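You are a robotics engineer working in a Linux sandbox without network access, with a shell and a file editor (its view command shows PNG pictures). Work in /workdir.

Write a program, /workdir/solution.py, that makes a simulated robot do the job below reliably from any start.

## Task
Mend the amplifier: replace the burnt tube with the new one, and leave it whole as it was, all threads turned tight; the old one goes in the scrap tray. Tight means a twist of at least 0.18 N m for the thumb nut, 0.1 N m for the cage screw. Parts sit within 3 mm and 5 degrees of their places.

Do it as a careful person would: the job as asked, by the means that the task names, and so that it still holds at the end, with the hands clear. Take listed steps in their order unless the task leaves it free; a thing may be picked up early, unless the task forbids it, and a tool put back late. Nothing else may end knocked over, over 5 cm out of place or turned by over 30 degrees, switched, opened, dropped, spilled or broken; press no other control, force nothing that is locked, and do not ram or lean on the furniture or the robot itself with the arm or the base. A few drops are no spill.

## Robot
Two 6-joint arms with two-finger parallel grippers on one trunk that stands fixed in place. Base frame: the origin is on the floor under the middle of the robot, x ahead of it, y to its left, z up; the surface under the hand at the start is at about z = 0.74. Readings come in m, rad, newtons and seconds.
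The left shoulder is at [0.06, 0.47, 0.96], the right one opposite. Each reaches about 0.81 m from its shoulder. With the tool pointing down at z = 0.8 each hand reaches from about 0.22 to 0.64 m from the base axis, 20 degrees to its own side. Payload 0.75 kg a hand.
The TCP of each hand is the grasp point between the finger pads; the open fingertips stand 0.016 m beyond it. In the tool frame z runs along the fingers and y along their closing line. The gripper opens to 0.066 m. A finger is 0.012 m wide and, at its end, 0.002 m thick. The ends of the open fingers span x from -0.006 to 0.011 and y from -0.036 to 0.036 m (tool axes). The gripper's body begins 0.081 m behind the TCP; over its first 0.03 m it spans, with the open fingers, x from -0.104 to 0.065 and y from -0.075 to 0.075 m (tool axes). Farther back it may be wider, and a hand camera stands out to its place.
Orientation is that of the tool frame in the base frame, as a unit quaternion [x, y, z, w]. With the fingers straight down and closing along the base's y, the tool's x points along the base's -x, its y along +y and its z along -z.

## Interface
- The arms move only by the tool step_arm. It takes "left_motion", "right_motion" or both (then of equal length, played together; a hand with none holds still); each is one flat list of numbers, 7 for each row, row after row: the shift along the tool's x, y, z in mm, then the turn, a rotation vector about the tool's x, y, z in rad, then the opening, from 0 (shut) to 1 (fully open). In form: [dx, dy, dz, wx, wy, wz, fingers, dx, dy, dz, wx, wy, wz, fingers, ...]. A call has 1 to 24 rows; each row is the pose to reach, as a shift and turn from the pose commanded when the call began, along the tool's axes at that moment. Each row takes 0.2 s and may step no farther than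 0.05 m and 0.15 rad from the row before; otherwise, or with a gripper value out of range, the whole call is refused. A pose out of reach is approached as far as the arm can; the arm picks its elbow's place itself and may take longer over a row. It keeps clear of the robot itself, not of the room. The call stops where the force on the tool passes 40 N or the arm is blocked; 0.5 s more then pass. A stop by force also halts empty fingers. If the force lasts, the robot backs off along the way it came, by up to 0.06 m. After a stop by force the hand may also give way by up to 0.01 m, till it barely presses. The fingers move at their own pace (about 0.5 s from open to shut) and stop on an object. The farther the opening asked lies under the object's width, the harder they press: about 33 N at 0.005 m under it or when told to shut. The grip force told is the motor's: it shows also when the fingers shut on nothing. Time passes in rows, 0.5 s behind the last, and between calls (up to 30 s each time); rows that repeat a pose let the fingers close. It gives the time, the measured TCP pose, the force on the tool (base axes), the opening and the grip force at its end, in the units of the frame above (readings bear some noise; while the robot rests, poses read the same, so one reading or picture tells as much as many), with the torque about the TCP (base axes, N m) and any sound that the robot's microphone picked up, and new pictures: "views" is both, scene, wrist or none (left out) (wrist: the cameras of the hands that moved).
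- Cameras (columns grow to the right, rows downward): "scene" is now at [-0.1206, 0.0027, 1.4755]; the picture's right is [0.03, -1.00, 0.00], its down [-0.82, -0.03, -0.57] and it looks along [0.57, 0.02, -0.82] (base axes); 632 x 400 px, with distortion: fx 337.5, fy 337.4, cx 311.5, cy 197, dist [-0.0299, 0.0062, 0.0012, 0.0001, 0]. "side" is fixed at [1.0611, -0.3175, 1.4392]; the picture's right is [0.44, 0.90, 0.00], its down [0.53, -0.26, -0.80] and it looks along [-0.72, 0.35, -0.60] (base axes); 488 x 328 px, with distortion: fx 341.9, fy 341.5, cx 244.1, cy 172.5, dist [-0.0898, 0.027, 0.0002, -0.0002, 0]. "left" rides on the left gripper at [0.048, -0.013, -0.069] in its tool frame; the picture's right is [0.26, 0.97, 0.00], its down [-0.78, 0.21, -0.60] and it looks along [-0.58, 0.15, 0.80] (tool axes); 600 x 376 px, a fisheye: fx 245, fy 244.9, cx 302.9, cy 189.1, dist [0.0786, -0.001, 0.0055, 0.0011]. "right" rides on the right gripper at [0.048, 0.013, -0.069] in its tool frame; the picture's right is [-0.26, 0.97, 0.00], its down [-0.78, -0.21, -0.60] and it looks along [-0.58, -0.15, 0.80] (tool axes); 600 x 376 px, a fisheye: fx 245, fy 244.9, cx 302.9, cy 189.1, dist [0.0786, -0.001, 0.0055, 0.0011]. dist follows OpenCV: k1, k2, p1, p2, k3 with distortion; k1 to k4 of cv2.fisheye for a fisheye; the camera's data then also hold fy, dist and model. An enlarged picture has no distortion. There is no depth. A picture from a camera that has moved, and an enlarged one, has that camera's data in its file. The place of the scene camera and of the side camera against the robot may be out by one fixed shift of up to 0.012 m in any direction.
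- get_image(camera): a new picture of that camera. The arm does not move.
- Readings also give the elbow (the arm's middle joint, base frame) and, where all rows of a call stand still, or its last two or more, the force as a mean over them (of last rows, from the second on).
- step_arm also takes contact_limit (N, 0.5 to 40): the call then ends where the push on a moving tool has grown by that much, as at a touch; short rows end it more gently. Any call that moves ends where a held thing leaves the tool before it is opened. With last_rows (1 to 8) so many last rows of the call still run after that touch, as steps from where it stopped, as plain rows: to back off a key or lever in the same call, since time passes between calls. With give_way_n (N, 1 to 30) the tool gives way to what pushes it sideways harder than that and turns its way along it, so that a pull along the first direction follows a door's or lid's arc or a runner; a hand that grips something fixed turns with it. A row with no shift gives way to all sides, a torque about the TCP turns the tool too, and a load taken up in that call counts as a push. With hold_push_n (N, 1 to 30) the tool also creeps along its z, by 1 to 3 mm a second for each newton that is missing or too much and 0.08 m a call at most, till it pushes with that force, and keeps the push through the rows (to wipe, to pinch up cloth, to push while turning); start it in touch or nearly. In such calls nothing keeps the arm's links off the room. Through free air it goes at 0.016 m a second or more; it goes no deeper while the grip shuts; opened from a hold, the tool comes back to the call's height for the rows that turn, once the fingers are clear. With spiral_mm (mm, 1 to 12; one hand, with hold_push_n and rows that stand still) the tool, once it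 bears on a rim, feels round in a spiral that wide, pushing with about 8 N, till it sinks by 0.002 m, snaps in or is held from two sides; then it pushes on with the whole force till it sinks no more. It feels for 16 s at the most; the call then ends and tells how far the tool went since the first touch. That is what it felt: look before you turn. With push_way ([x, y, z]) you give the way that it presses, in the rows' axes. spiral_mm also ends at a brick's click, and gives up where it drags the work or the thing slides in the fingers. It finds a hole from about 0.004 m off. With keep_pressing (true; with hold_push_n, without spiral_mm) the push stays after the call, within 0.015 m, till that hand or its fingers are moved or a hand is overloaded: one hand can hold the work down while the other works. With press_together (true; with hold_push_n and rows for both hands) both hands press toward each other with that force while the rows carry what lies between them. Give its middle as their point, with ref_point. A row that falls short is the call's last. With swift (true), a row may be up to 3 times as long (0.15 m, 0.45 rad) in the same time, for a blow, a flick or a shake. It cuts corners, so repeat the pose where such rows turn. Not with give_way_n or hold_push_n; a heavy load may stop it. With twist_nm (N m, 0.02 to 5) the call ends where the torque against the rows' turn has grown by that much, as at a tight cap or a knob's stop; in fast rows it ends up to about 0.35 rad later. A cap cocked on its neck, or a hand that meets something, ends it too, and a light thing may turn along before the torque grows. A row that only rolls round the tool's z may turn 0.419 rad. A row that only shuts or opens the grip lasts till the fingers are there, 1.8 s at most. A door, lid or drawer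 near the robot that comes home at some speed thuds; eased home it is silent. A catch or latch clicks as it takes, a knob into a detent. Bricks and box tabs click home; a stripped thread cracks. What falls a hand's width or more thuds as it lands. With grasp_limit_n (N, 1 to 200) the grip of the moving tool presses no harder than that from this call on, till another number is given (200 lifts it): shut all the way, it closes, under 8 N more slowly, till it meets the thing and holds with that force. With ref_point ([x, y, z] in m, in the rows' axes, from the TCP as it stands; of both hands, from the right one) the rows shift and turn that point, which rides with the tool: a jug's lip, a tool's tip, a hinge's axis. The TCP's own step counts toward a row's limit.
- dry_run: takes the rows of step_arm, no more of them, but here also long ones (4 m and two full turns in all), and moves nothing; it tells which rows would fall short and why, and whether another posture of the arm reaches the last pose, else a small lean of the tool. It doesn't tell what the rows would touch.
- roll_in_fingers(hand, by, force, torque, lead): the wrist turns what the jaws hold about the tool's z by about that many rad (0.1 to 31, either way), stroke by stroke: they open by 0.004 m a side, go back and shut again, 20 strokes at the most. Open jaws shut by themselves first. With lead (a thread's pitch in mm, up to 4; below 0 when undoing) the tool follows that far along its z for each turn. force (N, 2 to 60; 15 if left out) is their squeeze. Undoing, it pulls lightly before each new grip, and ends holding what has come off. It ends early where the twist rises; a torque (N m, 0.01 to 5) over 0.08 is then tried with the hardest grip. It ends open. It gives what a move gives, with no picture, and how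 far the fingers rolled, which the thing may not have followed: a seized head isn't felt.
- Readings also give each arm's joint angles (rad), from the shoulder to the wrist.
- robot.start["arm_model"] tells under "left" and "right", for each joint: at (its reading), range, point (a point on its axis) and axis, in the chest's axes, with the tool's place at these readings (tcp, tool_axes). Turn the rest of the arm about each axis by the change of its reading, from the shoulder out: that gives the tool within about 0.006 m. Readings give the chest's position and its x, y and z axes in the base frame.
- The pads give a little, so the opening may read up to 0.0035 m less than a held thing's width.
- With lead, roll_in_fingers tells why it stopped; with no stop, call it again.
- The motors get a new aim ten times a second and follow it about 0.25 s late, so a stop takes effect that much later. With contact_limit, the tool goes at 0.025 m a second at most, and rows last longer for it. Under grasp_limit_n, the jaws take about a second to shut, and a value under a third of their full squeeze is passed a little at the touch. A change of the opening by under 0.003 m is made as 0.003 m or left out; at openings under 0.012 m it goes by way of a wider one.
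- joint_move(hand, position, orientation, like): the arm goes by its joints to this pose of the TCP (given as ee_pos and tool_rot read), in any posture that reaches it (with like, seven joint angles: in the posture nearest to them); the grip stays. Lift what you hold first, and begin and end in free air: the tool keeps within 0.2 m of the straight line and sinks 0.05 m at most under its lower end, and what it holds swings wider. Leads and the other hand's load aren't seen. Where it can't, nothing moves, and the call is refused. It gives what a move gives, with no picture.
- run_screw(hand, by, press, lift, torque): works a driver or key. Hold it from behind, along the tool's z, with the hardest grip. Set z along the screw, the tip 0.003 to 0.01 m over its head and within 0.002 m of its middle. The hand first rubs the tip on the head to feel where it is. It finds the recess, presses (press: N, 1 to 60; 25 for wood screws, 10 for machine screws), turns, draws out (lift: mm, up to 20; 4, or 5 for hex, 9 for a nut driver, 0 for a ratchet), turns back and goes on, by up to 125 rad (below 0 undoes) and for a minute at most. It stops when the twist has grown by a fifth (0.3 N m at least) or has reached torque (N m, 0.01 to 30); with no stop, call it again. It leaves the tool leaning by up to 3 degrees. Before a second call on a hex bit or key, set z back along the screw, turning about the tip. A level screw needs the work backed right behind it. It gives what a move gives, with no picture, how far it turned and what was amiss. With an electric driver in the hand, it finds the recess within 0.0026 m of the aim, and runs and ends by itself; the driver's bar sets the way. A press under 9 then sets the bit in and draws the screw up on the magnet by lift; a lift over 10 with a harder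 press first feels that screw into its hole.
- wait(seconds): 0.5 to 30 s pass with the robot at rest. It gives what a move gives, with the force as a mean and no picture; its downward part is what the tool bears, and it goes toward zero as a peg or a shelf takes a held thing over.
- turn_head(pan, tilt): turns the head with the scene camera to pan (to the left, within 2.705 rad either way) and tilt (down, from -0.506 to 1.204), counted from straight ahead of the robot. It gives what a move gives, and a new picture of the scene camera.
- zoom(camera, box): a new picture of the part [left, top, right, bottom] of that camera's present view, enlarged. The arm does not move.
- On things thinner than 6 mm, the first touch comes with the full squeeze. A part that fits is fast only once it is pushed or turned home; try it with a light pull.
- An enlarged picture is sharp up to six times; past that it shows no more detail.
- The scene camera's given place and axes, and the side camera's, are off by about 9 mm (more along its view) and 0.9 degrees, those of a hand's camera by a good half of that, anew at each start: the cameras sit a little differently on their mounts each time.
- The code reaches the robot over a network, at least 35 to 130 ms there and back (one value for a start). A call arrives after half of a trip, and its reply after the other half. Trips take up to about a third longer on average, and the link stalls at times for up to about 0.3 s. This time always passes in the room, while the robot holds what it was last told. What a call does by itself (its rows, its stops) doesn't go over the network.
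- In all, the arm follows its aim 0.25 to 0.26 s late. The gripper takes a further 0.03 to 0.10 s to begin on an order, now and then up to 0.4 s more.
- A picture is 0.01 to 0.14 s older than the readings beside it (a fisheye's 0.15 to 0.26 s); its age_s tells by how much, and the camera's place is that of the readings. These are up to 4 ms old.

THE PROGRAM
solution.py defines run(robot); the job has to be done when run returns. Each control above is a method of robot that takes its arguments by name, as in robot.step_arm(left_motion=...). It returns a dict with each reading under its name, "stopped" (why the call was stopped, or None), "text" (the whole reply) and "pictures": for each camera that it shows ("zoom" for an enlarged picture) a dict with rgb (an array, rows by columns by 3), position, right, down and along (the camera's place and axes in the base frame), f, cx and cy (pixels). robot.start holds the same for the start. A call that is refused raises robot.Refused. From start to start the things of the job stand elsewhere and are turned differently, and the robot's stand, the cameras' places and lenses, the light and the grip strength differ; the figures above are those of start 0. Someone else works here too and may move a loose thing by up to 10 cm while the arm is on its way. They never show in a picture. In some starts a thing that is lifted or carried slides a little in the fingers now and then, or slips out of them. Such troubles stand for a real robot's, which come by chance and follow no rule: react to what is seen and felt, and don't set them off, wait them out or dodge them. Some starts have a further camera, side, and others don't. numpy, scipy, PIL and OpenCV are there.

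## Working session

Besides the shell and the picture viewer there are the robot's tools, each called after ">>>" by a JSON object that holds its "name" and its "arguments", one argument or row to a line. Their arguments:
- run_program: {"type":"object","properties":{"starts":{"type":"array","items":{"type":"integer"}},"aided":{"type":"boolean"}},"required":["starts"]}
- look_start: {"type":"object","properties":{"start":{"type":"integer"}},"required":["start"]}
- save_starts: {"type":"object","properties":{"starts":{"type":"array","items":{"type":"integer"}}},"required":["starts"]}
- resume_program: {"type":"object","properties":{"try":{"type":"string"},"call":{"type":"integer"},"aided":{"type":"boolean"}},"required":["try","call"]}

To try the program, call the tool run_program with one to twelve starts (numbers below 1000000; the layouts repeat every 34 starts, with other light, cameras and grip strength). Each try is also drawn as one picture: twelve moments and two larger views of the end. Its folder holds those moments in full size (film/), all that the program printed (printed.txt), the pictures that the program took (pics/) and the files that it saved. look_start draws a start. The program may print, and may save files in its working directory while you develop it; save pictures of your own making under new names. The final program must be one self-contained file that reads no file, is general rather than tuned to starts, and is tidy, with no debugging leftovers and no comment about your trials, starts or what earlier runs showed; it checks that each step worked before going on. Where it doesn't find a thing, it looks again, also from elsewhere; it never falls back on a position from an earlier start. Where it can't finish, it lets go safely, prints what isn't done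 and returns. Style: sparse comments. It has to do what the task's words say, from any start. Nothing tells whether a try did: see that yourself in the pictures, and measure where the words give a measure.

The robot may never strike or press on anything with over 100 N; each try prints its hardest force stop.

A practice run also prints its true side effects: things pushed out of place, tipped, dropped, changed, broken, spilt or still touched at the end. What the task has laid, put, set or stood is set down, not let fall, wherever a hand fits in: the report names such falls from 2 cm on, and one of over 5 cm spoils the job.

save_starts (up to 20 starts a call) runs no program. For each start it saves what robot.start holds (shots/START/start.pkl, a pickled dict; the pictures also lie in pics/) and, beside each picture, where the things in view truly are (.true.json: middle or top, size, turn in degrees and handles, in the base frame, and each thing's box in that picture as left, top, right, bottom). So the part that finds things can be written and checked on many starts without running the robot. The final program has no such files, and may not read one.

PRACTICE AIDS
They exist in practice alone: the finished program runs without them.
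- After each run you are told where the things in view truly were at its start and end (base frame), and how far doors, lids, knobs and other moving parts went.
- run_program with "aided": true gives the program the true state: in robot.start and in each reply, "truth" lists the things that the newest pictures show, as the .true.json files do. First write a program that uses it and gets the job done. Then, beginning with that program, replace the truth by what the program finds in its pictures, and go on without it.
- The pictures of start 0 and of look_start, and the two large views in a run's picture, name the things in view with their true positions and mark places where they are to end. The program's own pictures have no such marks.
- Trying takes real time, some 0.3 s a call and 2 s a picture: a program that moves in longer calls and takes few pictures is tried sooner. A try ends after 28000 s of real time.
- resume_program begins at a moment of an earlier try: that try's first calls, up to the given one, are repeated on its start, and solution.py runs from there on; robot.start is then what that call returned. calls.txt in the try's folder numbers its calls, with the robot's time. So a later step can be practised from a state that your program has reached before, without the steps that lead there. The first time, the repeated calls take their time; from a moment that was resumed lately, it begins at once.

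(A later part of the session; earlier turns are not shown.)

```bash
cd /workdir && sed -n 1,414p src/g_job.py
```

```text
# ---------------------------------------------------------------- the job

# Left-hand poses (x, y, yaw) for a look over the table; the right hand mirrors them.
SURVEY_POSES = [(0.44, 0.42, -2.2), (0.44, 0.24, -1.2), (0.30, 0.10, -2.4), (0.26, 0.12, -0.9), (0.27, 0.26, -0.3), (0.27, 0.42, 0.5)]
HIGH = 0.98
ROBOT = box(shift(0, 0, TABLE), (310, 1200, 280), (0, 0, 0))
SCREW, GLASS, BASE = 0.011, 0.026, 0.033
HOLES = 0.055  # the width of a grip between the retainer bar's two large holes
END_VIEW = frame(rot(Y * 0.35) @ down(np.pi), (0.22, -0.02, 0.05))

# Where a tube changes hands, and the tool's poses on it: over its top, and across its base.
MEETING = frame(rot(-X * np.pi / 4), (0.28, 0, 1.0))
END_GRIP = frame(DOWN, Z * 0.046) @ shift(-0.003, 0, -TIP)
PADS = np.array([0.0023, 0, 0.005])
SIDE_GRIP = frame(np.c_[Z, X, Y], Z * 0.009) @ shift(*-PADS)
TUBE_POINTS = np.vstack([ring(radius, z, count=12)[:, :3] for radius, z in ((4, -14), (10, -10), (16.5, 0), (16.5, 18), (13, 61), (9, 70), (0, 74))])


class Job:
    def __init__(self, robot):
        self.cell = Cell(robot)
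        self.left, self.right = self.cell.arms
        self.views, self.amp, self.tables, self.threads, self.tight, self.grips, self.homes, self.parked = ({} for _ in range(8))
        self.leaflet = self.deck = self.burnt = self.white = self.plugged = self.part = self.holes = self.heads = self.front = self.posts = None
        self.head_error = self.end_error = np.eye(4)

    # ------------------------------------------------------------ getting to know the place

    def calibrate(self):
        cell, views = self.cell, []
        for arm in cell.arms:
            cell.anchor(arm, arm.q + arm.sag(arm.q))
        for k in range(len(CALIBRATION_POSES)):
            paths = {}
            for arm, index in zip(cell.arms, (k, k - 7)):
                x, y, z, yaw, *lean = CALIBRATION_POSES[index]
                paths[arm] = arm.route(frame(down(arm.sign * yaw, (arm.sign * lean[0], lean[1], 0)), (x, arm.sign * y, z)))
            cell.play(paths, hold=3)
            for arm in cell.arms:
                if arm.adrift:
                    cell.anchor(arm, arm.q + arm.sag(arm.q))
                views.append(cell.look(arm))
        self.views = {arm: [view for view in views if view.owner is arm] for arm in cell.arms}
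        masks = {arm: own_parts(own) for arm, own in self.views.items()}
        if fit_errors(cell.arms, views, pair_up(views, [features(view, masks[view.owner]) for view in views])) < 1500:
            raise Trouble('the pictures have too little in common')

    def rest(self, arm):
        arm.travel(frame(down(-0.5 * arm.sign), (0.3, 0.38 * arm.sign, 1.06)), HIGH + 0.03)

    def survey(self, arm):
        """New pictures of a hand's side of the table."""
        self.rest(self.right if arm is self.left else self.left)
        if arm.held is None:
            arm.set_grip(OPEN)
        views = []
        for x, y, yaw in SURVEY_POSES:
            upright = down(arm.sign * yaw)
            arm.travel(arm.leaned(frame(rot(upright[:, 1] * 0.3) @ upright, (x, arm.sign * y, 1.05))), HIGH + 0.03, hold=2)
            views.append(self.cell.look(arm))
        if arm.held is None:
            self.views[arm] = views
        return views

    def find_amp(self):
        amp, merit = find_cage(self.views[self.left] + self.views[self.right], STRAP)
        if merit < 0.04:
            for arm in self.cell.arms:
                self.survey(arm)
            raise Trouble('the amplifier is not in sight')
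        for arm in self.cell.arms:
            views = facing(self.views[arm], amp[:3, 3], 6)
            self.amp[arm] = fit(cage_shape, amp, views, (6, 6, 5), (0, 0, 2), 0.7)[0] if len(views) > 1 else amp
            self.tables[arm] = Table(self.views[arm], self.amp[arm])
        self.leaflet = find_leaflet(self.views.values(), amp)
        self.note_seat()

    def follow_amp(self):
        """If the bare posts show that the amplifier has been nudged since the first look, move all that is known of it along."""
        self.clear_hands()
        amp = self.amp[self.left]
        view, (before, clear) = self.front_view(amp), self.posts or (amp, 0.0)
        fits = [fit(posts_shape, before, [view], (reach, reach, 0), (0, 0, reach / 3), 0.4) for reach in (2, 6, 15)]
        seen, merit = fits[int(np.argmax([merit - 0.02 * k for k, (_, merit) in enumerate(fits)]))]
        move = seen @ inv(before)
        note('posts', round(merit, 2), ((apply(move, self.holes) - self.holes)[:, :2] * 1000).round(2).tolist())
        if self.posts is None:
            self.posts = seen, merit
        elif merit > 0.7 * clear and norm(apply(move, self.holes) - self.holes).max() > 0.7 * MM:
            self.posts, self.deck, self.holes = (seen, clear), move @ self.deck, apply(move, self.holes)
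            self.amp, self.tight = ({key: move @ pose for key, pose in known.items()} for known in (self.amp, self.tight))
            self.homes = {part: (move @ pose, *more) for part, (pose, *more) in self.homes.items()}
            for thread in self.threads.values():
                thread.seat = apply(move, thread.seat)

    def look_round(self, arm, shape, guess, top, radius):
        """Find a round part from above, from sides that cancel the camera's own error."""
        point, views = apply(guess, Z * top * MM), []
        for roll in arm.three_rolls():
            hover = arm.over(point + Z * 0.022, roll)
            if views:
                arm.roll(roll, hold=1)
            elif norm((hover - arm.pose)[:2, 3]) < 0.02:
                arm.go(arm.rolled(hover, arm.q[5]))
                arm.roll(roll, hold=1)
            else:
                arm.travel(hover, HIGH, hold=2)
            views.append(self.cell.zoom(arm, point, radius + 6 * MM))
        pose, merit = sight(shape, guess, views, 6, top)
        return pose if merit > (0.36 if shape is screw_shape else 0.2) else None

    # ------------------------------------------------------------ screws

    def thread_of(self, post):
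        """Bring the better placed hand over a screw."""
        rise = self.threads[post].rise if post in self.threads else 0.0
        lean = lambda arm: norm(arm.leaned(frame(DOWN, (self.amp[arm] @ POSTS[post])[:3, 3] + TIPS))[:2, 2]) + 1e-3 * (arm.sign > 0) * (2 * post - 1)
        arm = min(self.cell.arms, key=lean)
        self.rest(self.right if arm is self.left else self.left)
        for attempt in range(5):
            arm.set_grip(0.04)
            head = self.look_round(arm, screw_shape, self.amp[arm] @ POSTS[post] @ shift(0, 0, rise), 4, 0.008)
            note('head', None if head is None else (head - self.tight.get(post, head))[:3, 3] * 1000)
            if head is not None and norm((head - self.tight.setdefault(post, head))[:2, 3]) < 1.6 * MM:
                break
            if rise < 0.005 or attempt == 4:
                raise Trouble('a cage screw does not stand in its hole')
            for roll in (-0.8, 0.8):
                self.threads[post].stand_up(roll + 0.6 * attempt - 0.9)
        thread = self.threads[post] = Thread(arm, head[:3, 3] - Z * rise, SCREW, 0.004, rise)
        thread.feel_seat()
        return thread

    def undo_screw(self, post, spare=0.4):
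        thread = self.thread_of(post)
        thread.undo(TURNS + spare - thread.rise / PITCH)
        self.check_rise(thread, screw_shape, self.tight[post], TURNS * PITCH)

    def do_screw(self, post):
        thread = self.thread_of(post)
        thread.do_up(0.1)
        self.check_rise(thread, screw_shape, self.tight[post], 0.0)

    def check_rise(self, thread, shape, tight, rise):
        """Let go of a threaded part and see that it stands so much higher than it did at first."""
        thread.arm.let_go(thread.width + 0.02, 0.03)
        now = self.look_round(thread.arm, shape, moved(tight, Z * rise), thread.height / MM, thread.width / 2 + 0.0025)
        note('rise', None if now is None else (now - tight)[:3, 3] * 1000)
        if now is None or abs((now - tight)[2, 3] - rise) > 0.003:
            thread.rise = TURNS * PITCH if now is None else float(np.clip((now - tight)[2, 3], 0, TURNS * PITCH))
            raise Trouble('a thread has not gone all the way')

    # ------------------------------------------------------------ carrying and parking

    def obstacles(self, arm, but=None):
        """Boxes round the amplifier, the leaflet, the robot's base and what is parked."""
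        parked = [b for part, pose in self.parked.items() if part is not but for b in part.boxes(pose)]
        return amp_boxes(self.amp[arm]) + self.leaflet + [ROBOT] + parked

    def parking(self, part, grips, boxes, least=0.009):
        """A place on bare table where the left hand can get at a part with each of some grips."""
        arm, amp = self.left, self.amp[self.left]
        shoulder, hand = arm.chain.points[1], hand_points(part.grip + 0.012)
        rim = oblong(*part.size[:2], 0, count=6)[:, :3]

        def cost(pose, room):
            free = clearance(apply(pose, rim), boxes)
            return (0.3 * abs(norm((pose[:3, 3] - shoulder)[:2]) - 0.4) - 2 * min(room, part.margin) - min(free, part.distance)
                    + 0.2 * (apply(inv(amp), pose[:3, 3])[:2] + [0.15, -0.02]).clip(0).sum() + 0.01 * abs(heading(pose[:2, 0] @ amp[:2, :2])))

        def suits(tool, spare):
            return (clearance(apply(tool, hand), boxes) > spare and all(arm.reaches(moved(tool, Z * up)) for up in (0, 0.14))
                    and arm.allowed(moved(tool, -X * 0.01)))

        yaws = heading(amp[:, 0]) + np.radians([0, 22, 45, 68, 90, 112] + [-22, -45, -68] * (part is not CAGE))
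        spots = [(cost(*spot), moved(spot[0], Z * part.origin)) for spot in self.tables[arm].free_spots(*part.size[:2], yaws, 0.008)]
        ways = [(price + extra, pose, spare) for price, pose in spots for spare, extra in ((0.015, 0), (0.009, 0.04), (0.005, 0.2)) if spare >= least]
        for _, pose, spare in sorted(ways, key=lambda way: way[0]):
            if clearance(apply(pose, rim), boxes) > 1.3 * spare and all(suits(pose @ grip, spare) for grip in grips):
                return pose
        raise Trouble(f'there is no room for the {part.name}')

    def grasp(self, arm, pose, part, width, clear, spare=0.016, within=1.2 * MM):
        """Bring an empty hand down on a part by way of a clear height, and take hold."""
        arm.set_grip(width + spare)
        arm.travel(arm.above(pose, clear + 0.014), HIGH)
        arm.hover(pose, clear, within=1.5 * MM)
        if arm.lower(pose, step=6 * MM) > 4 * MM:
            arm.go(arm.above(pose, clear + 0.014))
            raise Trouble('something is in the way of the fingers')
        if norm(gap(arm.pose, pose)[:3] * [1, 1, 0.4]) > within:
            arm.hover(pose, within=within, upright=0.4)
        arm.set_grip(0)
        if not arm.holds(width):
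            arm.let_go(width + spare, clear + 0.014)
            raise Trouble('the fingers did not get hold')
        arm.held = inv(arm.pose) @ part
        arm.held[1, 3] = 0

    def elbow_room(self):
        """Tall boxes round the small parked parts, which the cage has to leave to the hand."""
        return [box(pose, (part.size[0] + 74, part.size[1] + 74, 280), (0, 0, 0)) for part, pose in self.parked.items() if part is not CAGE]

    def cage_way(self, end):
        """Poses that take the held cage up and across to over a pose, level all the way, and turn it far from the amplifier."""
        arm, start, amp = self.left, self.left.pose, self.amp[self.left]
        line = np.linspace(start[:3, 3], end[:3, 3], 8) * [1, 1, 0] + Z * STRAP
        leaving = norm((end - amp)[:2, 3]) > norm((start - amp)[:2, 3])
        shares = [(0, 0)] * int(leaving) + [(0.6 * leaving + 0.4 * t, t) for t in np.linspace(0, 1, 6)] + [(1, 1)] * int(not leaving)
        for height in (0.235, 0.21, 0.185, 0.16) if clearance(line, self.leaflet) < 0.15 else (0.16,):
            start, end = (moved(M, Z * (STRAP + height - (M @ arm.held)[2, 3])) for M in (start, end))
            way = [arm.raised(nudged(start, gap(start, end) * np.repeat(share, 3)), 0) for share in shares]
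            if all(arm.reaches(M, 0.02) for M in way):
                break
        return way

    def park(self, part):
        arm, boxes = self.left, self.obstacles(self.left)
        grips, spared = [inv(arm.held), self.grips[part]], self.elbow_room() if part is CAGE else []
        try:
            if part is NUT and BAR not in self.homes:
                spared = BAR.boxes(self.parking(BAR, [self.bar_grip()], boxes))
            spot = self.parking(part, grips, boxes + spared)
        except Trouble:
            spot = self.parking(part, grips, boxes, 0.005)
        pose, foot = spot @ inv(arm.held), apply(arm.held, -Z * part.origin)
        if part is CAGE:
            arm.go(*self.cage_way(pose), step=0.02)
        arm.travel(moved(pose, Z * 0.035), max(arm.height() - 0.004, HIGH - 0.03), step=0.02)
        arm.hover(moved(pose, Z * 0.018), point=foot, within=2 * MM)
        if arm.lower(pose, 0.004, foot) > 0.016:
            raise Trouble(f'the {part.name} does not reach the table')
        now = arm.pose @ arm.held
        self.parked[part] = flat_pose(*now[:2, 3], spot[2, 3], heading(now[:, 0]))
        arm.push(0, foot)
        arm.let_go(arm.width + 0.018)

    def on_table(self, part):
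        """Whether a part lies on the table; one that has slipped out may be back at its place instead."""
        fallen = self.cell.fallen
        if fallen is not None:
            self.parked[part] = flat_pose(*fallen[:2, 3], TABLE + part.origin, heading(fallen[:, 0]))
            try:
                self.find_part(part)
                self.cell.fallen = None
            except Trouble:
                del self.parked[part]
        return part in self.parked

    def lift(self, part):
        {CAGE: self.lift_cage, NUT: self.lift_nut, BAR: self.lift_bar}[part]()

    def take_off(self, part):
        self.part = part
        if self.left.held is None:
            if self.on_table(part):
                return
            self.lift(part)
        self.park(part)

    def obtain(self, part):
        if self.part is CAGE and part is not CAGE:
            self.take_off(CAGE)
        self.part = part
        if self.left.held is None:
            (self.fetch if self.on_table(part) else self.lift)(part)

    def look_about(self, arm, point, height):
        """Wide pictures all round a spot."""
        arm.set_grip(OPEN)
        if clearance(np.r_[point[:2], STRAP][None], amp_boxes(self.amp[arm])) < 0.1:
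            height = max(height, 0.945)
        views = []
        for roll in arm.three_rolls():
            if views:
                arm.roll(roll, hold=1)
            else:
                arm.travel(arm.over(np.r_[point[:2], height], roll), HIGH, hold=2)
            views.append(self.cell.look(arm))
        return views

    def table_in(self, views, z):
        return Table(views, self.amp[views[0].owner], z, self.tables[views[0].owner].tint)

    def spot_part(self, part, views):
        """Where a parked part lies in some views, or None."""
        last = self.parked[part]
        if part is CAGE:
            guesses = [find_cage(views, TABLE + part.origin, (0.1, 0.72), (-0.1, 0.8))[0]]
        else:
            table = self.table_in(views, TABLE + part.size[2] * MM)
            odd = (np.abs(table.bright) > 0.4) | (np.hypot(table.red, table.yellow) > 0.17)
            guesses = table.oblongs(odd & (self.tables[self.left].room > 0), ~odd & np.isfinite(table.red), *np.multiply(part.size[:2], 0.9))
        guesses = [last] + [moved(M, Z * (last - M)[2, 3]) for M in guesses if M is not None]
        fits = [fit(part.shape, M, views, (9, 9, 0), (0, 0, 6 * (part is not NUT)), 0.7)
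                for M in guesses if clearance(M[None, :3, 3], amp_boxes(self.amp[self.left])) > 0.01]
        pose, merit = max(fits, key=lambda found: found[1] - 0.3 * norm((found[0] - last)[:3, 3]), default=(last, 0.0))
        turn = heading(last[:, 0]) - heading(pose[:, 0])
        return pose @ frame(rot(Z * (turn if part is NUT else turn - wrap(turn, np.pi)))) if merit > part.merit else None

    def find_part(self, part):
        arm = self.left
        for _ in range(3):
            last = self.parked[part]
            pose = self.spot_part(part, self.look_about(arm, last[:3, 3], 0.98 if part is CAGE else 0.93))
            if pose is None:
                pose = self.spot_part(part, self.survey(arm))
            if pose is not None:
                self.parked[part] = pose
                if norm((pose - last)[:2, 3]) < 0.03:
                    return pose
        raise Trouble(f'the {part.name} is not in sight')

    def grip_kinds(self, part):
        """Ways to take a part up, each a width, a spare opening and grips with their costs; first the grip that took it off."""
        turns = np.arange(-8, 8) * np.pi / 8 if part is NUT else (0, np.pi)
        own = lambda turn, along=0: frame(rot(Z * turn), X * along) @ self.grips[part]
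        yield part.grip, 0.016, [(0.002 * abs(turn), own(turn)) for turn in (turns if part is NUT else [0])]
        changes = product(turns, (0, -0.3, 0.3, -0.6, 0.6, -0.8, 0.8), (0, -1, 1), (0, -0.03, 0.03) if part is BAR else [0])
        yield part.grip, 0.028, [(0.002 * abs(turn) + 0.004 * (abs(lean) + abs(aside)) + 0.1 * abs(along),
                                  own(turn, along) @ about(TIPS / 2, Y * lean) @ shift(0, 0.01 * aside, 0) @ about(TIPS, X * 0.1 * aside))
                                 for turn, lean, aside, along in changes]
        if part is BAR:
            yield HOLES, 0.011, [(0.08 * abs(lean), frame(rot(Z * turn) @ rot(Y * lean) @ DOWN, Z * -0.003) @ shift(-0.003, 0, 0.004 - TIP))
                                 for turn, lean in product((-np.pi / 2, np.pi / 2), np.linspace(-0.5, 0.5, 11))]

    def grip_on(self, part, lying, opening, grips):
        """The best of some grips on a part on the table that has room, as a pose of the left hand, or None."""
        hand, boxes, ways = hand_points(opening), self.obstacles(self.left, part), []
        for cost, grip in grips:
            pose = lying @ grip
            pose = moved(pose, Z * max(0, TABLE + 0.0015 - apply(pose, hand)[:, 2].min()))
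            room = min(clearance(apply(moved(pose, Z * up), hand), boxes) for up in (0, 0.05))
            if room > 0.004 and pose[2, 2] < -0.6:
                ways.append((cost - min(room, 0.02), pose))
        return self.first_possible(self.left, ways)

    def move_cage(self):
        """Set the parked cage down farther from the small parts."""
        self.parking(CAGE, [self.grips[CAGE]], self.obstacles(self.left, CAGE) + self.elbow_room())
        wanted, self.part = self.part, CAGE
        self.fetch(CAGE)
        self.park(CAGE)
        self.part = wanted

    def fetch(self, part):
        """Take a parked part up again; if that needs another grip than the usual one, it is first moved."""
        for _ in range(4):
            found = self.find_part(part)
            for kind, (width, spare, grips) in enumerate(self.grip_kinds(part)):
                pose, usual = self.grip_on(part, found, width + spare, grips), kind == 0
                if pose is not None:
                    lying = spun(found, pose[:3, 1]) if part is NUT else found
                    self.grasp(self.left, pose, lying, width, 0.026 if part is CAGE else 0.018, spare)
                    if usual and part is not CAGE and not self.sits_well(part):
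                        self.left.let_go(part.grip + 0.016)
                        break
                    del self.parked[part]
                    if usual:
                        return
                    self.park(part)
                    break
            else:
                if part is not CAGE and clearance(found[None, :3, 3], CAGE.boxes(self.parked[CAGE])) < 0.085:
                    self.move_cage()
        raise Trouble(f'the {part.name} cannot be taken up')

    def in_hand(self, part, guess, *ranges):
        """How the left camera sees the part that its hand holds; a wider range has to fit clearly better."""
        arm = self.left
        view = self.cell.zoom(arm, (arm.pose @ guess)[:3, 3], 0.032 if part is NUT else 0.06)
        fits = [fit(part.shape, arm.pose @ guess, [view], *limits, 0.3) for limits in ranges]
        pose, merit = fits[int(np.argmax([merit - 0.04 * k for k, (_, merit) in enumerate(fits)]))]
        return inv(arm.pose) @ pose, merit

    def sits_well(self, part):
        """Whether the camera finds the nut or the bar about where it was first held; if so, its place in the fingers is corrected."""
        arm, (_, held, first, clear) = self.left, self.homes[part]
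        arm.held[1, 3] = held[1, 3]
        seen, merit = self.in_hand(part, arm.held @ inv(held) @ first, ((4, 1, 1), (0, 0, 0)), ((6, 1, 10), (0, 10, 0)))
        if merit > 0.62 * clear:
            arm.held = held @ inv(first) @ seen
        return merit > 0.62 * clear

    def pull_off_stud(self, part, pose):
        """Lift a gripped part straight off the stud, noting how it sat; tells whether it came."""
        arm = self.left
        arm.held, start = inv(arm.pose) @ pose, arm.pose
        if self.cell.fallen is None:
            self.grips[part] = shift(*-inv(arm.held)[:2, 3], 0) @ inv(arm.held)
            self.homes[part] = pose, arm.held, *self.in_hand(part, arm.held, ((2, 2, 1), (0, 0, 2 * (part is BAR))))
        arm.go(moved(start, Z * 0.016), step=0.004, hold=1)
        if (arm.pose - start)[2, 3] < 0.006 or not arm.holds(part.grip):
            return False
        arm.go(arm.raised(start, 0.045), step=0.008)
        return True

    def put_over_stud(self, part, entry):
        """Fetch a part and bring it down over the stud, which it meets at a height."""
        arm, home = self.left, self.homes[part][0]
        self.obtain(part)
        arm.travel(arm.raised(home @ inv(arm.held), 0.045), HIGH - 0.02, step=0.02, hold=1)
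        for _ in range(4):
            if not self.sits_well(part):
                self.park(part)
                raise Trouble(f'the {part.name} has shifted in the fingers')
            height = self.insert(arm, home @ inv(arm.held), arm.held[:3, 3], entry)
            if height < 0.003 and self.sits_well(part) and norm((arm.pose @ arm.held - home)[:2, 3]) < 0.007:
                return
            arm.go(arm.raised(arm.pose, 0.03), step=0.008, hold=1)
        raise Trouble(f'the {part.name} does not go over the stud')
```

```bash
cd /workdir && cat src/b_arm.py
```

```text
# ---------------------------------------------------------------- arms

JOINTS = [0, 1, 3, 4, 5, 6]
BAND = np.array([2.2, 15.5, 6.5, 2.0, 3.0, 2.5]) * MM       # half the dead band of each joint, rad
STIFFNESS = np.array([52.0, 125.0, 220.0, 20.0, 55.0, 10.0])  # N m per rad


class Chain:
    """Kinematics of one arm."""

    def __init__(self, start, side):
        model = start['arm_model'][side]
        chest = frame(np.array(start['chest axes']).T, start['chest position'])
        self.zero = np.array(model['at'])[JOINTS]
        self.points = apply(chest, np.array(model['point'])[JOINTS])
        self.axes = unit(np.array(model['axis'])[JOINTS] @ chest[:3, :3].T)
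        self.tool = chest @ frame(square_up(np.array(model['tool_axes']).T), model['tcp'])
        self.low, self.high = np.array(model['range'])[JOINTS].T
        upper, fore = self.points[2] - self.points[1], self.points[4] - self.points[2]
        self.straight = self.zero[2] - swing(upper, fore) @ self.axes[2]
        self.spin = np.sign(self.axes[5] @ self.tool[:3, 2])

    def links(self, q):
        M, points, axes = np.eye(4), [], []
        for point, axis, turn in zip(self.points, self.axes, q - self.zero):
            points.append(apply(M, point))
            axes.append(M[:3, :3] @ axis)
            M = M @ about(point, axis * turn)
        return M @ self.tool, np.array(points), np.array(axes)

    def forward(self, q):
        return self.links(q)[0]

    def jacobian(self, q):
        M, points, axes = self.links(q)
        return M, np.vstack([np.cross(axes, M[:3, 3] - points).T, axes.T])

    def solve(self, pose, q):
        q = np.array(q, float)
        for _ in range(40):
            M, J = self.jacobian(q)
            error = gap(M, pose)
            if np.abs(error).max() < 1e-6:
                return q
            step = np.linalg.solve(J.T @ J + 1e-6 * np.eye(6), J.T @ error)
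            q += step / max(1, np.abs(step).max() / 0.3)
            q[2] = max(q[2], self.straight + 0.02)
        return None

    def guess(self, pose):
        """Joints for a pose, elbow up and wrist bent down; None if out of reach."""
        _, points, _ = self.links(self.zero)
        wrist = apply(pose, apply(inv(self.tool), points[4]))
        q = np.array([self.zero[0], 0.3, 1.2, 0.0, 1.4, 0.0])
        q[0] += wrap(heading(wrist - points[1]) - heading(points[4] - points[1])) * self.axes[0, 2]
        M = self.forward(q)
        tilt = rot(swing(M[:3, 2], pose[:3, 2])) @ M[:3, :3]
        q[5] = rotvec(pose[:3, :3] @ tilt.T) @ pose[:3, 2] * self.spin
        q = self.solve(pose, q)
        if q is not None:
            q[5] = wrap(q[5])
        return q

    def margin(self, q):
        if q is None:
            return -1.0
        return min((q - self.low).min(), (self.high - q).min(), q[2] - self.straight - 0.12, q[4] - 0.2)


class Arm:
    """One arm. Joint values are those that are read; poses are true ones."""

    def __init__(self, cell, side):
        self.cell, self.side = cell, side
        self.sign = 1 if side == 'left' else -1
        self.chain = Chain(cell.robot.start, side)
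        self.errors = np.zeros(12)
        self.grip, self.held = 1.0, None
        self.load, self.bias, self.miss, self.lead = np.zeros(3), np.zeros(3), np.zeros(3), np.zeros(6)
        self.read(cell.robot.start)
        self.aim, self.adrift = self.q.copy(), True
        self.lens = View(cell.robot.start['pictures'][side])
        self.eye = inv(self.chain.tool) @ self.lens.told

    def read(self, reply):
        get = lambda name: np.array(reply[f'{self.side}_{name}'], float)
        q = get('joint angles')[JOINTS]
        M, J = self.chain.jacobian(q)
        told = frame(Rotation.from_quat(get('tool_rot')).as_matrix(), get('ee_pos'))
        weight = np.array([1 / 0.0001] * 3 + [1 / 0.0007] * 3)
        A = np.vstack([J * weight[:, None], np.eye(6) / 0.0008])
        self.q = q + np.linalg.lstsq(A, np.r_[gap(M, told) * weight, np.zeros(6)], rcond=None)[0]
        self.width, self.squeeze = float(get('gripper_width')), float(get('grip_force'))

    def pose_at(self, q):
        return self.chain.forward(q + self.errors[:6])

    @property
    def pose(self):
        return self.pose_at(self.q)

    @property
    def mount(self):
        return self.eye @ frame(rot(self.errors[9:]), self.errors[6:9])

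    def camera_pose(self, view):
        correction = self.pose_at(view.joints) @ inv(self.chain.forward(view.joints))
        return correction @ view.told @ frame(rot(self.errors[9:]), self.errors[6:9])

    def joints_for(self, pose, near=None):
        q = self.chain.guess(pose) if near is None else self.chain.solve(pose, near + self.errors[:6])
        return None if q is None else q - self.errors[:6]

    def reaches(self, pose, margin=0.1):
        return self.chain.margin(self.joints_for(pose)) > margin

    def bend(self, pose):
        """How far the elbow is from straight at a pose."""
        q = self.joints_for(pose)
        return 0.0 if q is None else q[2] - self.chain.straight

    def allowed(self, pose):
        """Whether the robot lets the hand down to a pose, or would meet itself there."""
        high, low = (self.joints_for(M) for M in (self.raised(pose, 0.15), moved(pose, (-0.004, 0, -0.008))))
        if high is None or low is None:
            return False
        path = [*np.linspace(self.aim, high, 9)[1:], *np.linspace(high, low, 4)[1:]]
        rows = np.reshape(self.rows(path, 0.8), (-1, 7))
        for before, row in zip(rows, rows[1:]):
            row[3:6] = min(row[3:6], row[3:6] - 2 * np.pi * unit(row[3:6]), key=lambda turn: norm(turn - before[3:6]))
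        return 'would meet' not in self.cell.call('dry_run', **{f'{self.side}_motion': rows.ravel().tolist()})['text']

    def leaned(self, pose, bend=0.36):
        """The pose, leaning about its fingertips as little as brings it into reach."""
        tips = apply(pose, TIPS)
        away = np.cross(-Z, unit((tips - self.chain.points[1]) * [1, 1, 0]))
        works = lambda lean: self.bend(about(tips, away * lean) @ pose) > bend
        low, high = 0.0, 0.0 if works(0) else 1.0
        while high - low > 0.003:
            low, high = (low, (low + high) / 2) if works((low + high) / 2) else ((low + high) / 2, high)
        return about(tips, away * high) @ pose

    def raised(self, pose, height):
        return self.leaned(moved(pose, Z * height), 0.22)

    def over(self, tips, roll):
        """An upright hand with its fingertips at a point and its last joint at roll."""
        return self.rolled(self.leaned(frame(DOWN, tips + TIPS), 0.55), roll)

    def rolled(self, pose, roll):
        """The pose turned about its z so that the last joint stands at roll."""
        q = self.joints_for(pose)
        if q is None:
            raise Trouble(f'the {self.side} hand cannot reach {pose[:3, 3].round(3)}')
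        return self.pose_at(np.r_[q[:5], roll])

    def rolling(self, aim, to, step=0.41):
        return [np.r_[aim[:5], t] for t in np.linspace(aim[5], to, int(abs(to - aim[5]) / step) + 2)[1:]]

    def three_rolls(self):
        """Rolls that show a thing from all sides, the nearest first."""
        return np.array([2.1, 0, -2.1]) * (1 if self.q[5] > 0 else -1)

    def roll(self, to, step=0.41, **options):
        self.cell.play({self: self.rolling(self.aim, to, step)}, **options)

    def rows(self, aims, grips):
        back, out = inv(self.chain.forward(self.aim)), []
        for q, grip in zip(aims, np.broadcast_to(grips, len(aims))):
            M = back @ self.chain.forward(q)
            out += [*(M[:3, 3] / MM), *rotvec(M[:3, :3]), grip]
        return [float(v) for v in out]

    def sag(self, q, load=None, point=(0, 0, 0)):
        """How far the aim lies off the joints at rest while the tool exerts a force."""
        M, points, axes = self.chain.links(q + self.errors[:6])
        hand = (points[4] + M[:3, 3]) / 2
        lever = lambda j, at: np.cross(at - points[j], -Z) @ axes[j]
        sag = -np.array([0, 0.033 * (lever(1, points[2]) + lever(1, hand)), 0.02 * lever(2, hand),
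                         0.06 * lever(3, hand), 0.03 * lever(4, hand), 0])
        load = self.load if load is None else self.load + load
        return sag + np.cross(axes, apply(M, point) - points) @ load / STIFFNESS

    def led(self, path):
        """Aims that lead the joints along a path through their friction."""
        aims, last, lead = [], self.q, np.clip(self.aim - self.q - self.sag(self.q), -BAND, BAND)
        for q in path:
            lead = np.clip(lead + 4 * (q - last), -BAND, BAND)
            aims.append(q + self.sag(q) + lead)
            last = q
        return aims

    def need(self, pose):
        q = self.joints_for(pose)
        if self.chain.margin(q) < 0:
            raise Trouble(f'the {self.side} hand cannot reach {pose[:3, 3].round(3)}')
        return q

    def above(self, pose, height, point=TIPS):
        """The pose with a point of the tool raised, leaning a little so that shoulder and elbow both rise."""
        q, goal = self.need(pose), apply(pose, point) + Z * height
        tangent = unit(np.cross(Z, goal - self.chain.points[1]))
        axes = np.array([Z, np.cross(tangent, Z)])
        q[2] = max(q[2] - 1.5 * height, min(q[2], self.chain.straight + 0.2))
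        for _ in range(4):
            M, J = self.chain.jacobian(q + self.errors[:6])
            J[:3] += np.cross(J[3:].T, M[:3, :3] @ point).T
            error = np.r_[goal - apply(M, point), axes @ gap(M, pose)[3:]]
            q[[0, 1, 3, 4, 5]] += np.linalg.solve(np.vstack([J[:3], axes @ J[3:]])[:, [0, 1, 3, 4, 5]], error)
        M = self.pose_at(q)
        sound = norm(goal - apply(M, point)) < 0.5 * MM and norm(gap(M, pose)[3:]) < 0.03 + 4 * abs(height) and self.reaches(M, 0)
        return M if sound else self.raised(pose, height)

    def aim_for(self, pose):
        q = self.need(moved(pose, self.bias))
        return q + self.sag(q) + self.lead

    def place(self, pose, point=TIPS, height=0.014):
        """Come down to a pose from a little way up, each joint from a fixed side, and learn from the miss."""
        if self.adrift:
            self.go(self.above(self.pose, height, point))
            self.cell.anchor(self, self.q + self.sag(self.q))
        run = self.need(self.above(pose, height, point)) - self.need(pose)
        J = self.chain.jacobian(self.q)[1]
        run[[0, 3]] += np.where(np.abs(run[[0, 3]]) < 0.004, [0.005, -0.005 * np.sign(J[:3, 0] @ J[:3, 3])], 0)
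        self.lead = np.clip(-4 * run, -BAND, BAND)
        goal = self.aim_for(pose)
        start = goal + run - 2 * self.lead
        path = self.between(self.aim, np.r_[start[:5], self.aim[5]])
        path += [path[-1]] + self.rolling(path[-1], start[5])
        self.drive(path + self.between(start, goal, 0.02), hold=1)
        miss = apply(pose, point) - apply(self.pose, point)
        if not self.adrift:
            gain = np.interp(np.abs(miss), [0.5 * MM, 2 * MM], [0.4, 0.9]) * np.where(miss * self.miss < -4 * MM ** 2, 0.55, 1)
            self.bias, self.miss = np.clip(self.bias + gain * miss, -0.015, 0.015), miss
        return miss

    def hover(self, pose, height=0.0, point=TIPS, within=0.9 * MM, upright=0.6):
        """Place the hand till the miss is small; upright is the weight of a miss in height."""
        last = 0.0
        for _ in range(7):
            miss = self.place(self.above(pose, height, point), point)
            rests = max(miss[2], last) < -MM and abs(miss[2] - last) < 0.3 * MM
            if rests or norm(miss * [1, 1, upright]) < within:
                return
            last = miss[2]

    def lower(self, pose, beyond=0.0, point=TIPS, step=3 * MM):
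        """Go on down from a hover, aiming beyond a pose; tells how far above the pose the hand has stayed."""
        self.drive(self.between(self.aim, self.aim_for(self.above(pose, -beyond, point)), step), hold=1)
        return self.height(point) - apply(pose, point)[2]

    def feel_in(self, force=8):
        """Press down and feel round in a spiral till the held thing sinks."""
        self.cell.play({self: [self.aim] * 2}, hold_push_n=force, spiral_mm=4, push_way=(-self.pose[2, :3]).tolist())
        self.aim, self.adrift = self.q.copy(), True

    def height(self, point=TIPS):
        return apply(self.pose, point)[2]

    def bear(self, force, point=TIPS):
        """The aim at which the hand stays where it is and pushes down with a force (up, below zero)."""
        way = -np.sign(self.chain.jacobian(self.q)[1][2]) * [0, 1, 1, 0, 0, 0]
        return self.q + self.sag(self.q, -Z * force, point) + way * BAND * np.clip(force / 2, -1, 1)

    def push(self, force, point=TIPS, hold=0):
        self.cell.play({self: self.between(self.aim, self.bear(force, point), 0.008, 0.04)}, hold=hold)

    def route(self, *poses, step=0.03, turn=0.12):
        path, last = [], self.q
        for pose in poses:
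            q = self.need(pose)
            path += self.between(last, q, step, turn)
            last = q
        path = self.led(path)
        return self.between(self.aim, path[0], 0.035, 0.13) + path[1:]

    def drive(self, path, hold=0):
        """Play aims that have to be followed to their end."""
        for _ in range(5):
            row = self.cell.play({self: path}, hold)
            if not self.cell.cut:
                return
            # Near full stretch the joints' friction alone can read as a blow.
            if self.q[2] - self.chain.straight > 0.75:
                break
            rest = path[min(row, len(path)) - 1:]
            path = self.between(self.aim, rest[0]) + rest[1:]
        raise Trouble(self.cell.cut)

    def go(self, *poses, step=0.03, hold=0):
        self.drive(self.route(*poses, step=step), hold)

    def travel(self, pose, over, step=0.03, hold=0):
        """Up, across with the fingertips no lower than over, and down."""
        stops = [self.raised(M, over - apply(M, TIPS)[2]) for M in (self.pose, pose) if apply(M, TIPS)[2] < over - 0.003]
        if self.adrift:
            if self.height() < over - 0.003:
                self.go(stops.pop(0), step=step)
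            self.cell.anchor(self, self.q + self.sag(self.q))
        if norm((pose - self.pose)[:3, 3]) > 0.1:
            self.bias = np.zeros(3)
        self.go(*stops, pose, step=step, hold=hold)

    def set_grip(self, width):
        self.grip = float(np.clip(width / OPEN, 0, 1))
        if width:
            self.load, self.held = np.zeros(3), None
        self.cell.play({self: [self.aim]})

    def let_go(self, opening, height=0.04):
        self.set_grip(opening)
        self.go(self.above(self.pose, height), step=0.012)

    def holds(self, width):
        """Whether the fingers are shut on something of about that width."""
        return self.squeeze > 5 and width - 4 * MM < self.width < width + 2 * MM

    def between(self, a, b, step=0.03, turn=0.12):
        """Joint values along the straight line from joints a to joints b."""
        A, B = self.chain.forward(a), self.chain.forward(b)
        count = max(norm(B[:3, 3] - A[:3, 3]) / step, np.abs(b - a).max() / turn, 1)
        while True:
            path = []
            for t in np.linspace(0, 1, int(np.ceil(count)) + 1)[1:]:
                q = a + (b - a) * t
                line = frame(self.chain.forward(q)[:3, :3], A[:3, 3] + (B[:3, 3] - A[:3, 3]) * t)
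                exact = self.chain.solve(line, q)
                path.append(exact if self.chain.margin(exact) > 0 else q)
            poses = [A] + [self.chain.forward(q) for q in path]
            steps = np.array([gap(P, Q) for P, Q in zip(poses, poses[1:])])
            if norm(steps[:, :3]).max() < 0.04 and norm(steps[:, 3:]).max() < 0.135:
                return path
            count *= 1.25


class Cell:
    """The robot: both arms and the head camera."""

    def __init__(self, robot):
        self.robot, self.cut, self.snapped, self.fallen = robot, '', False, None
        self.arms = self.left, self.right = Arm(self, 'left'), Arm(self, 'right')
        self.head = View(robot.start['pictures']['scene'])

    def call(self, name, **arguments):
        reply = getattr(self.robot, name)(**arguments)
        if 'left_ee_pos' in reply:
            self.snapped |= any(line.startswith('heard') and 'snap' in line for line in reply['text'].splitlines())
            for arm in self.arms:
                arm.read(reply)
        return reply

    def play(self, paths, hold=0, **options):
        """Send joint aims to one or both arms; tells the number of the last row that was begun."""
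        length = max(len(p) for p in paths.values()) + hold
        paths = {arm: list(p) + [p[-1]] * (length - len(p)) for arm, p in paths.items()}
        for i in range(0, length, 24):
            rows = {f'{arm.side}_motion': arm.rows(p[i:i + 24], arm.grip) for arm, p in paths.items()}
            reply = self.call('step_arm', **rows, **options)
            self.cut = (reply['stopped'] or 'out of reach' * ('out of reach' in reply['text'])).split(';')[0]
            for arm, p in paths.items():
                arm.aim = arm.q.copy() if self.cut else p[i:i + 24][-1].copy()
                arm.adrift |= bool(self.cut)
            for arm in self.arms:
                if arm.held is not None and (arm.width < 0.004 or f'({arm.side} hand): the held thing left' in self.cut):
                    raise Lost(arm)
            if self.cut:
                return i + int(row[1] if (row := re.search(r'row (\d+)', self.cut)) else 1)
        return length

    def anchor(self, arm, q):
        """Give the arm an absolute aim, so that the aim is known again."""
        M = arm.chain.forward(q)
        self.call('joint_move', hand=arm.side, position=M[:3, 3].tolist(),
                  orientation=Rotation.from_matrix(M[:3, :3]).as_quat().tolist(), like=np.insert(q, 2, 0).tolist())
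        arm.aim, arm.adrift = q.copy(), False

    def turn_head(self, left, downward):
        along = self.head.pose[:3, 2]
        self.head = View(self.call('turn_head', pan=float(heading(along) + left), tilt=float(downward - np.arcsin(along[2])))['pictures']['scene'])

    def look(self, arm):
        view = View(self.call('get_image', camera=arm.side)['pictures'][arm.side], arm)
        view.tube = arm.held
        return view

    def zoom(self, arm, points, radius=0.0):
        """An enlarged picture, by a hand or else by the head, that holds balls of a radius round the points."""
        lens, eye, camera = (arm.lens, arm.pose @ arm.mount, arm.side) if arm else (self.head, self.head.pose, 'scene')
        points = np.atleast_2d(points)[:, None] + radius * np.vstack([eye[:3, :2].T, -eye[:3, :2].T])
        uv = lens.lens(apply(inv(eye), points.reshape(-1, 3)))
        low, high = np.clip(uv.min(0), 0, lens.size - 30), np.clip(uv.max(0), 30, lens.size)
        high = np.maximum(high, low + 30)
        reply = self.call('zoom', camera=camera, box=[int(v) for v in (*low, *high)])
        return View(reply['pictures']['zoom'], arm)
```

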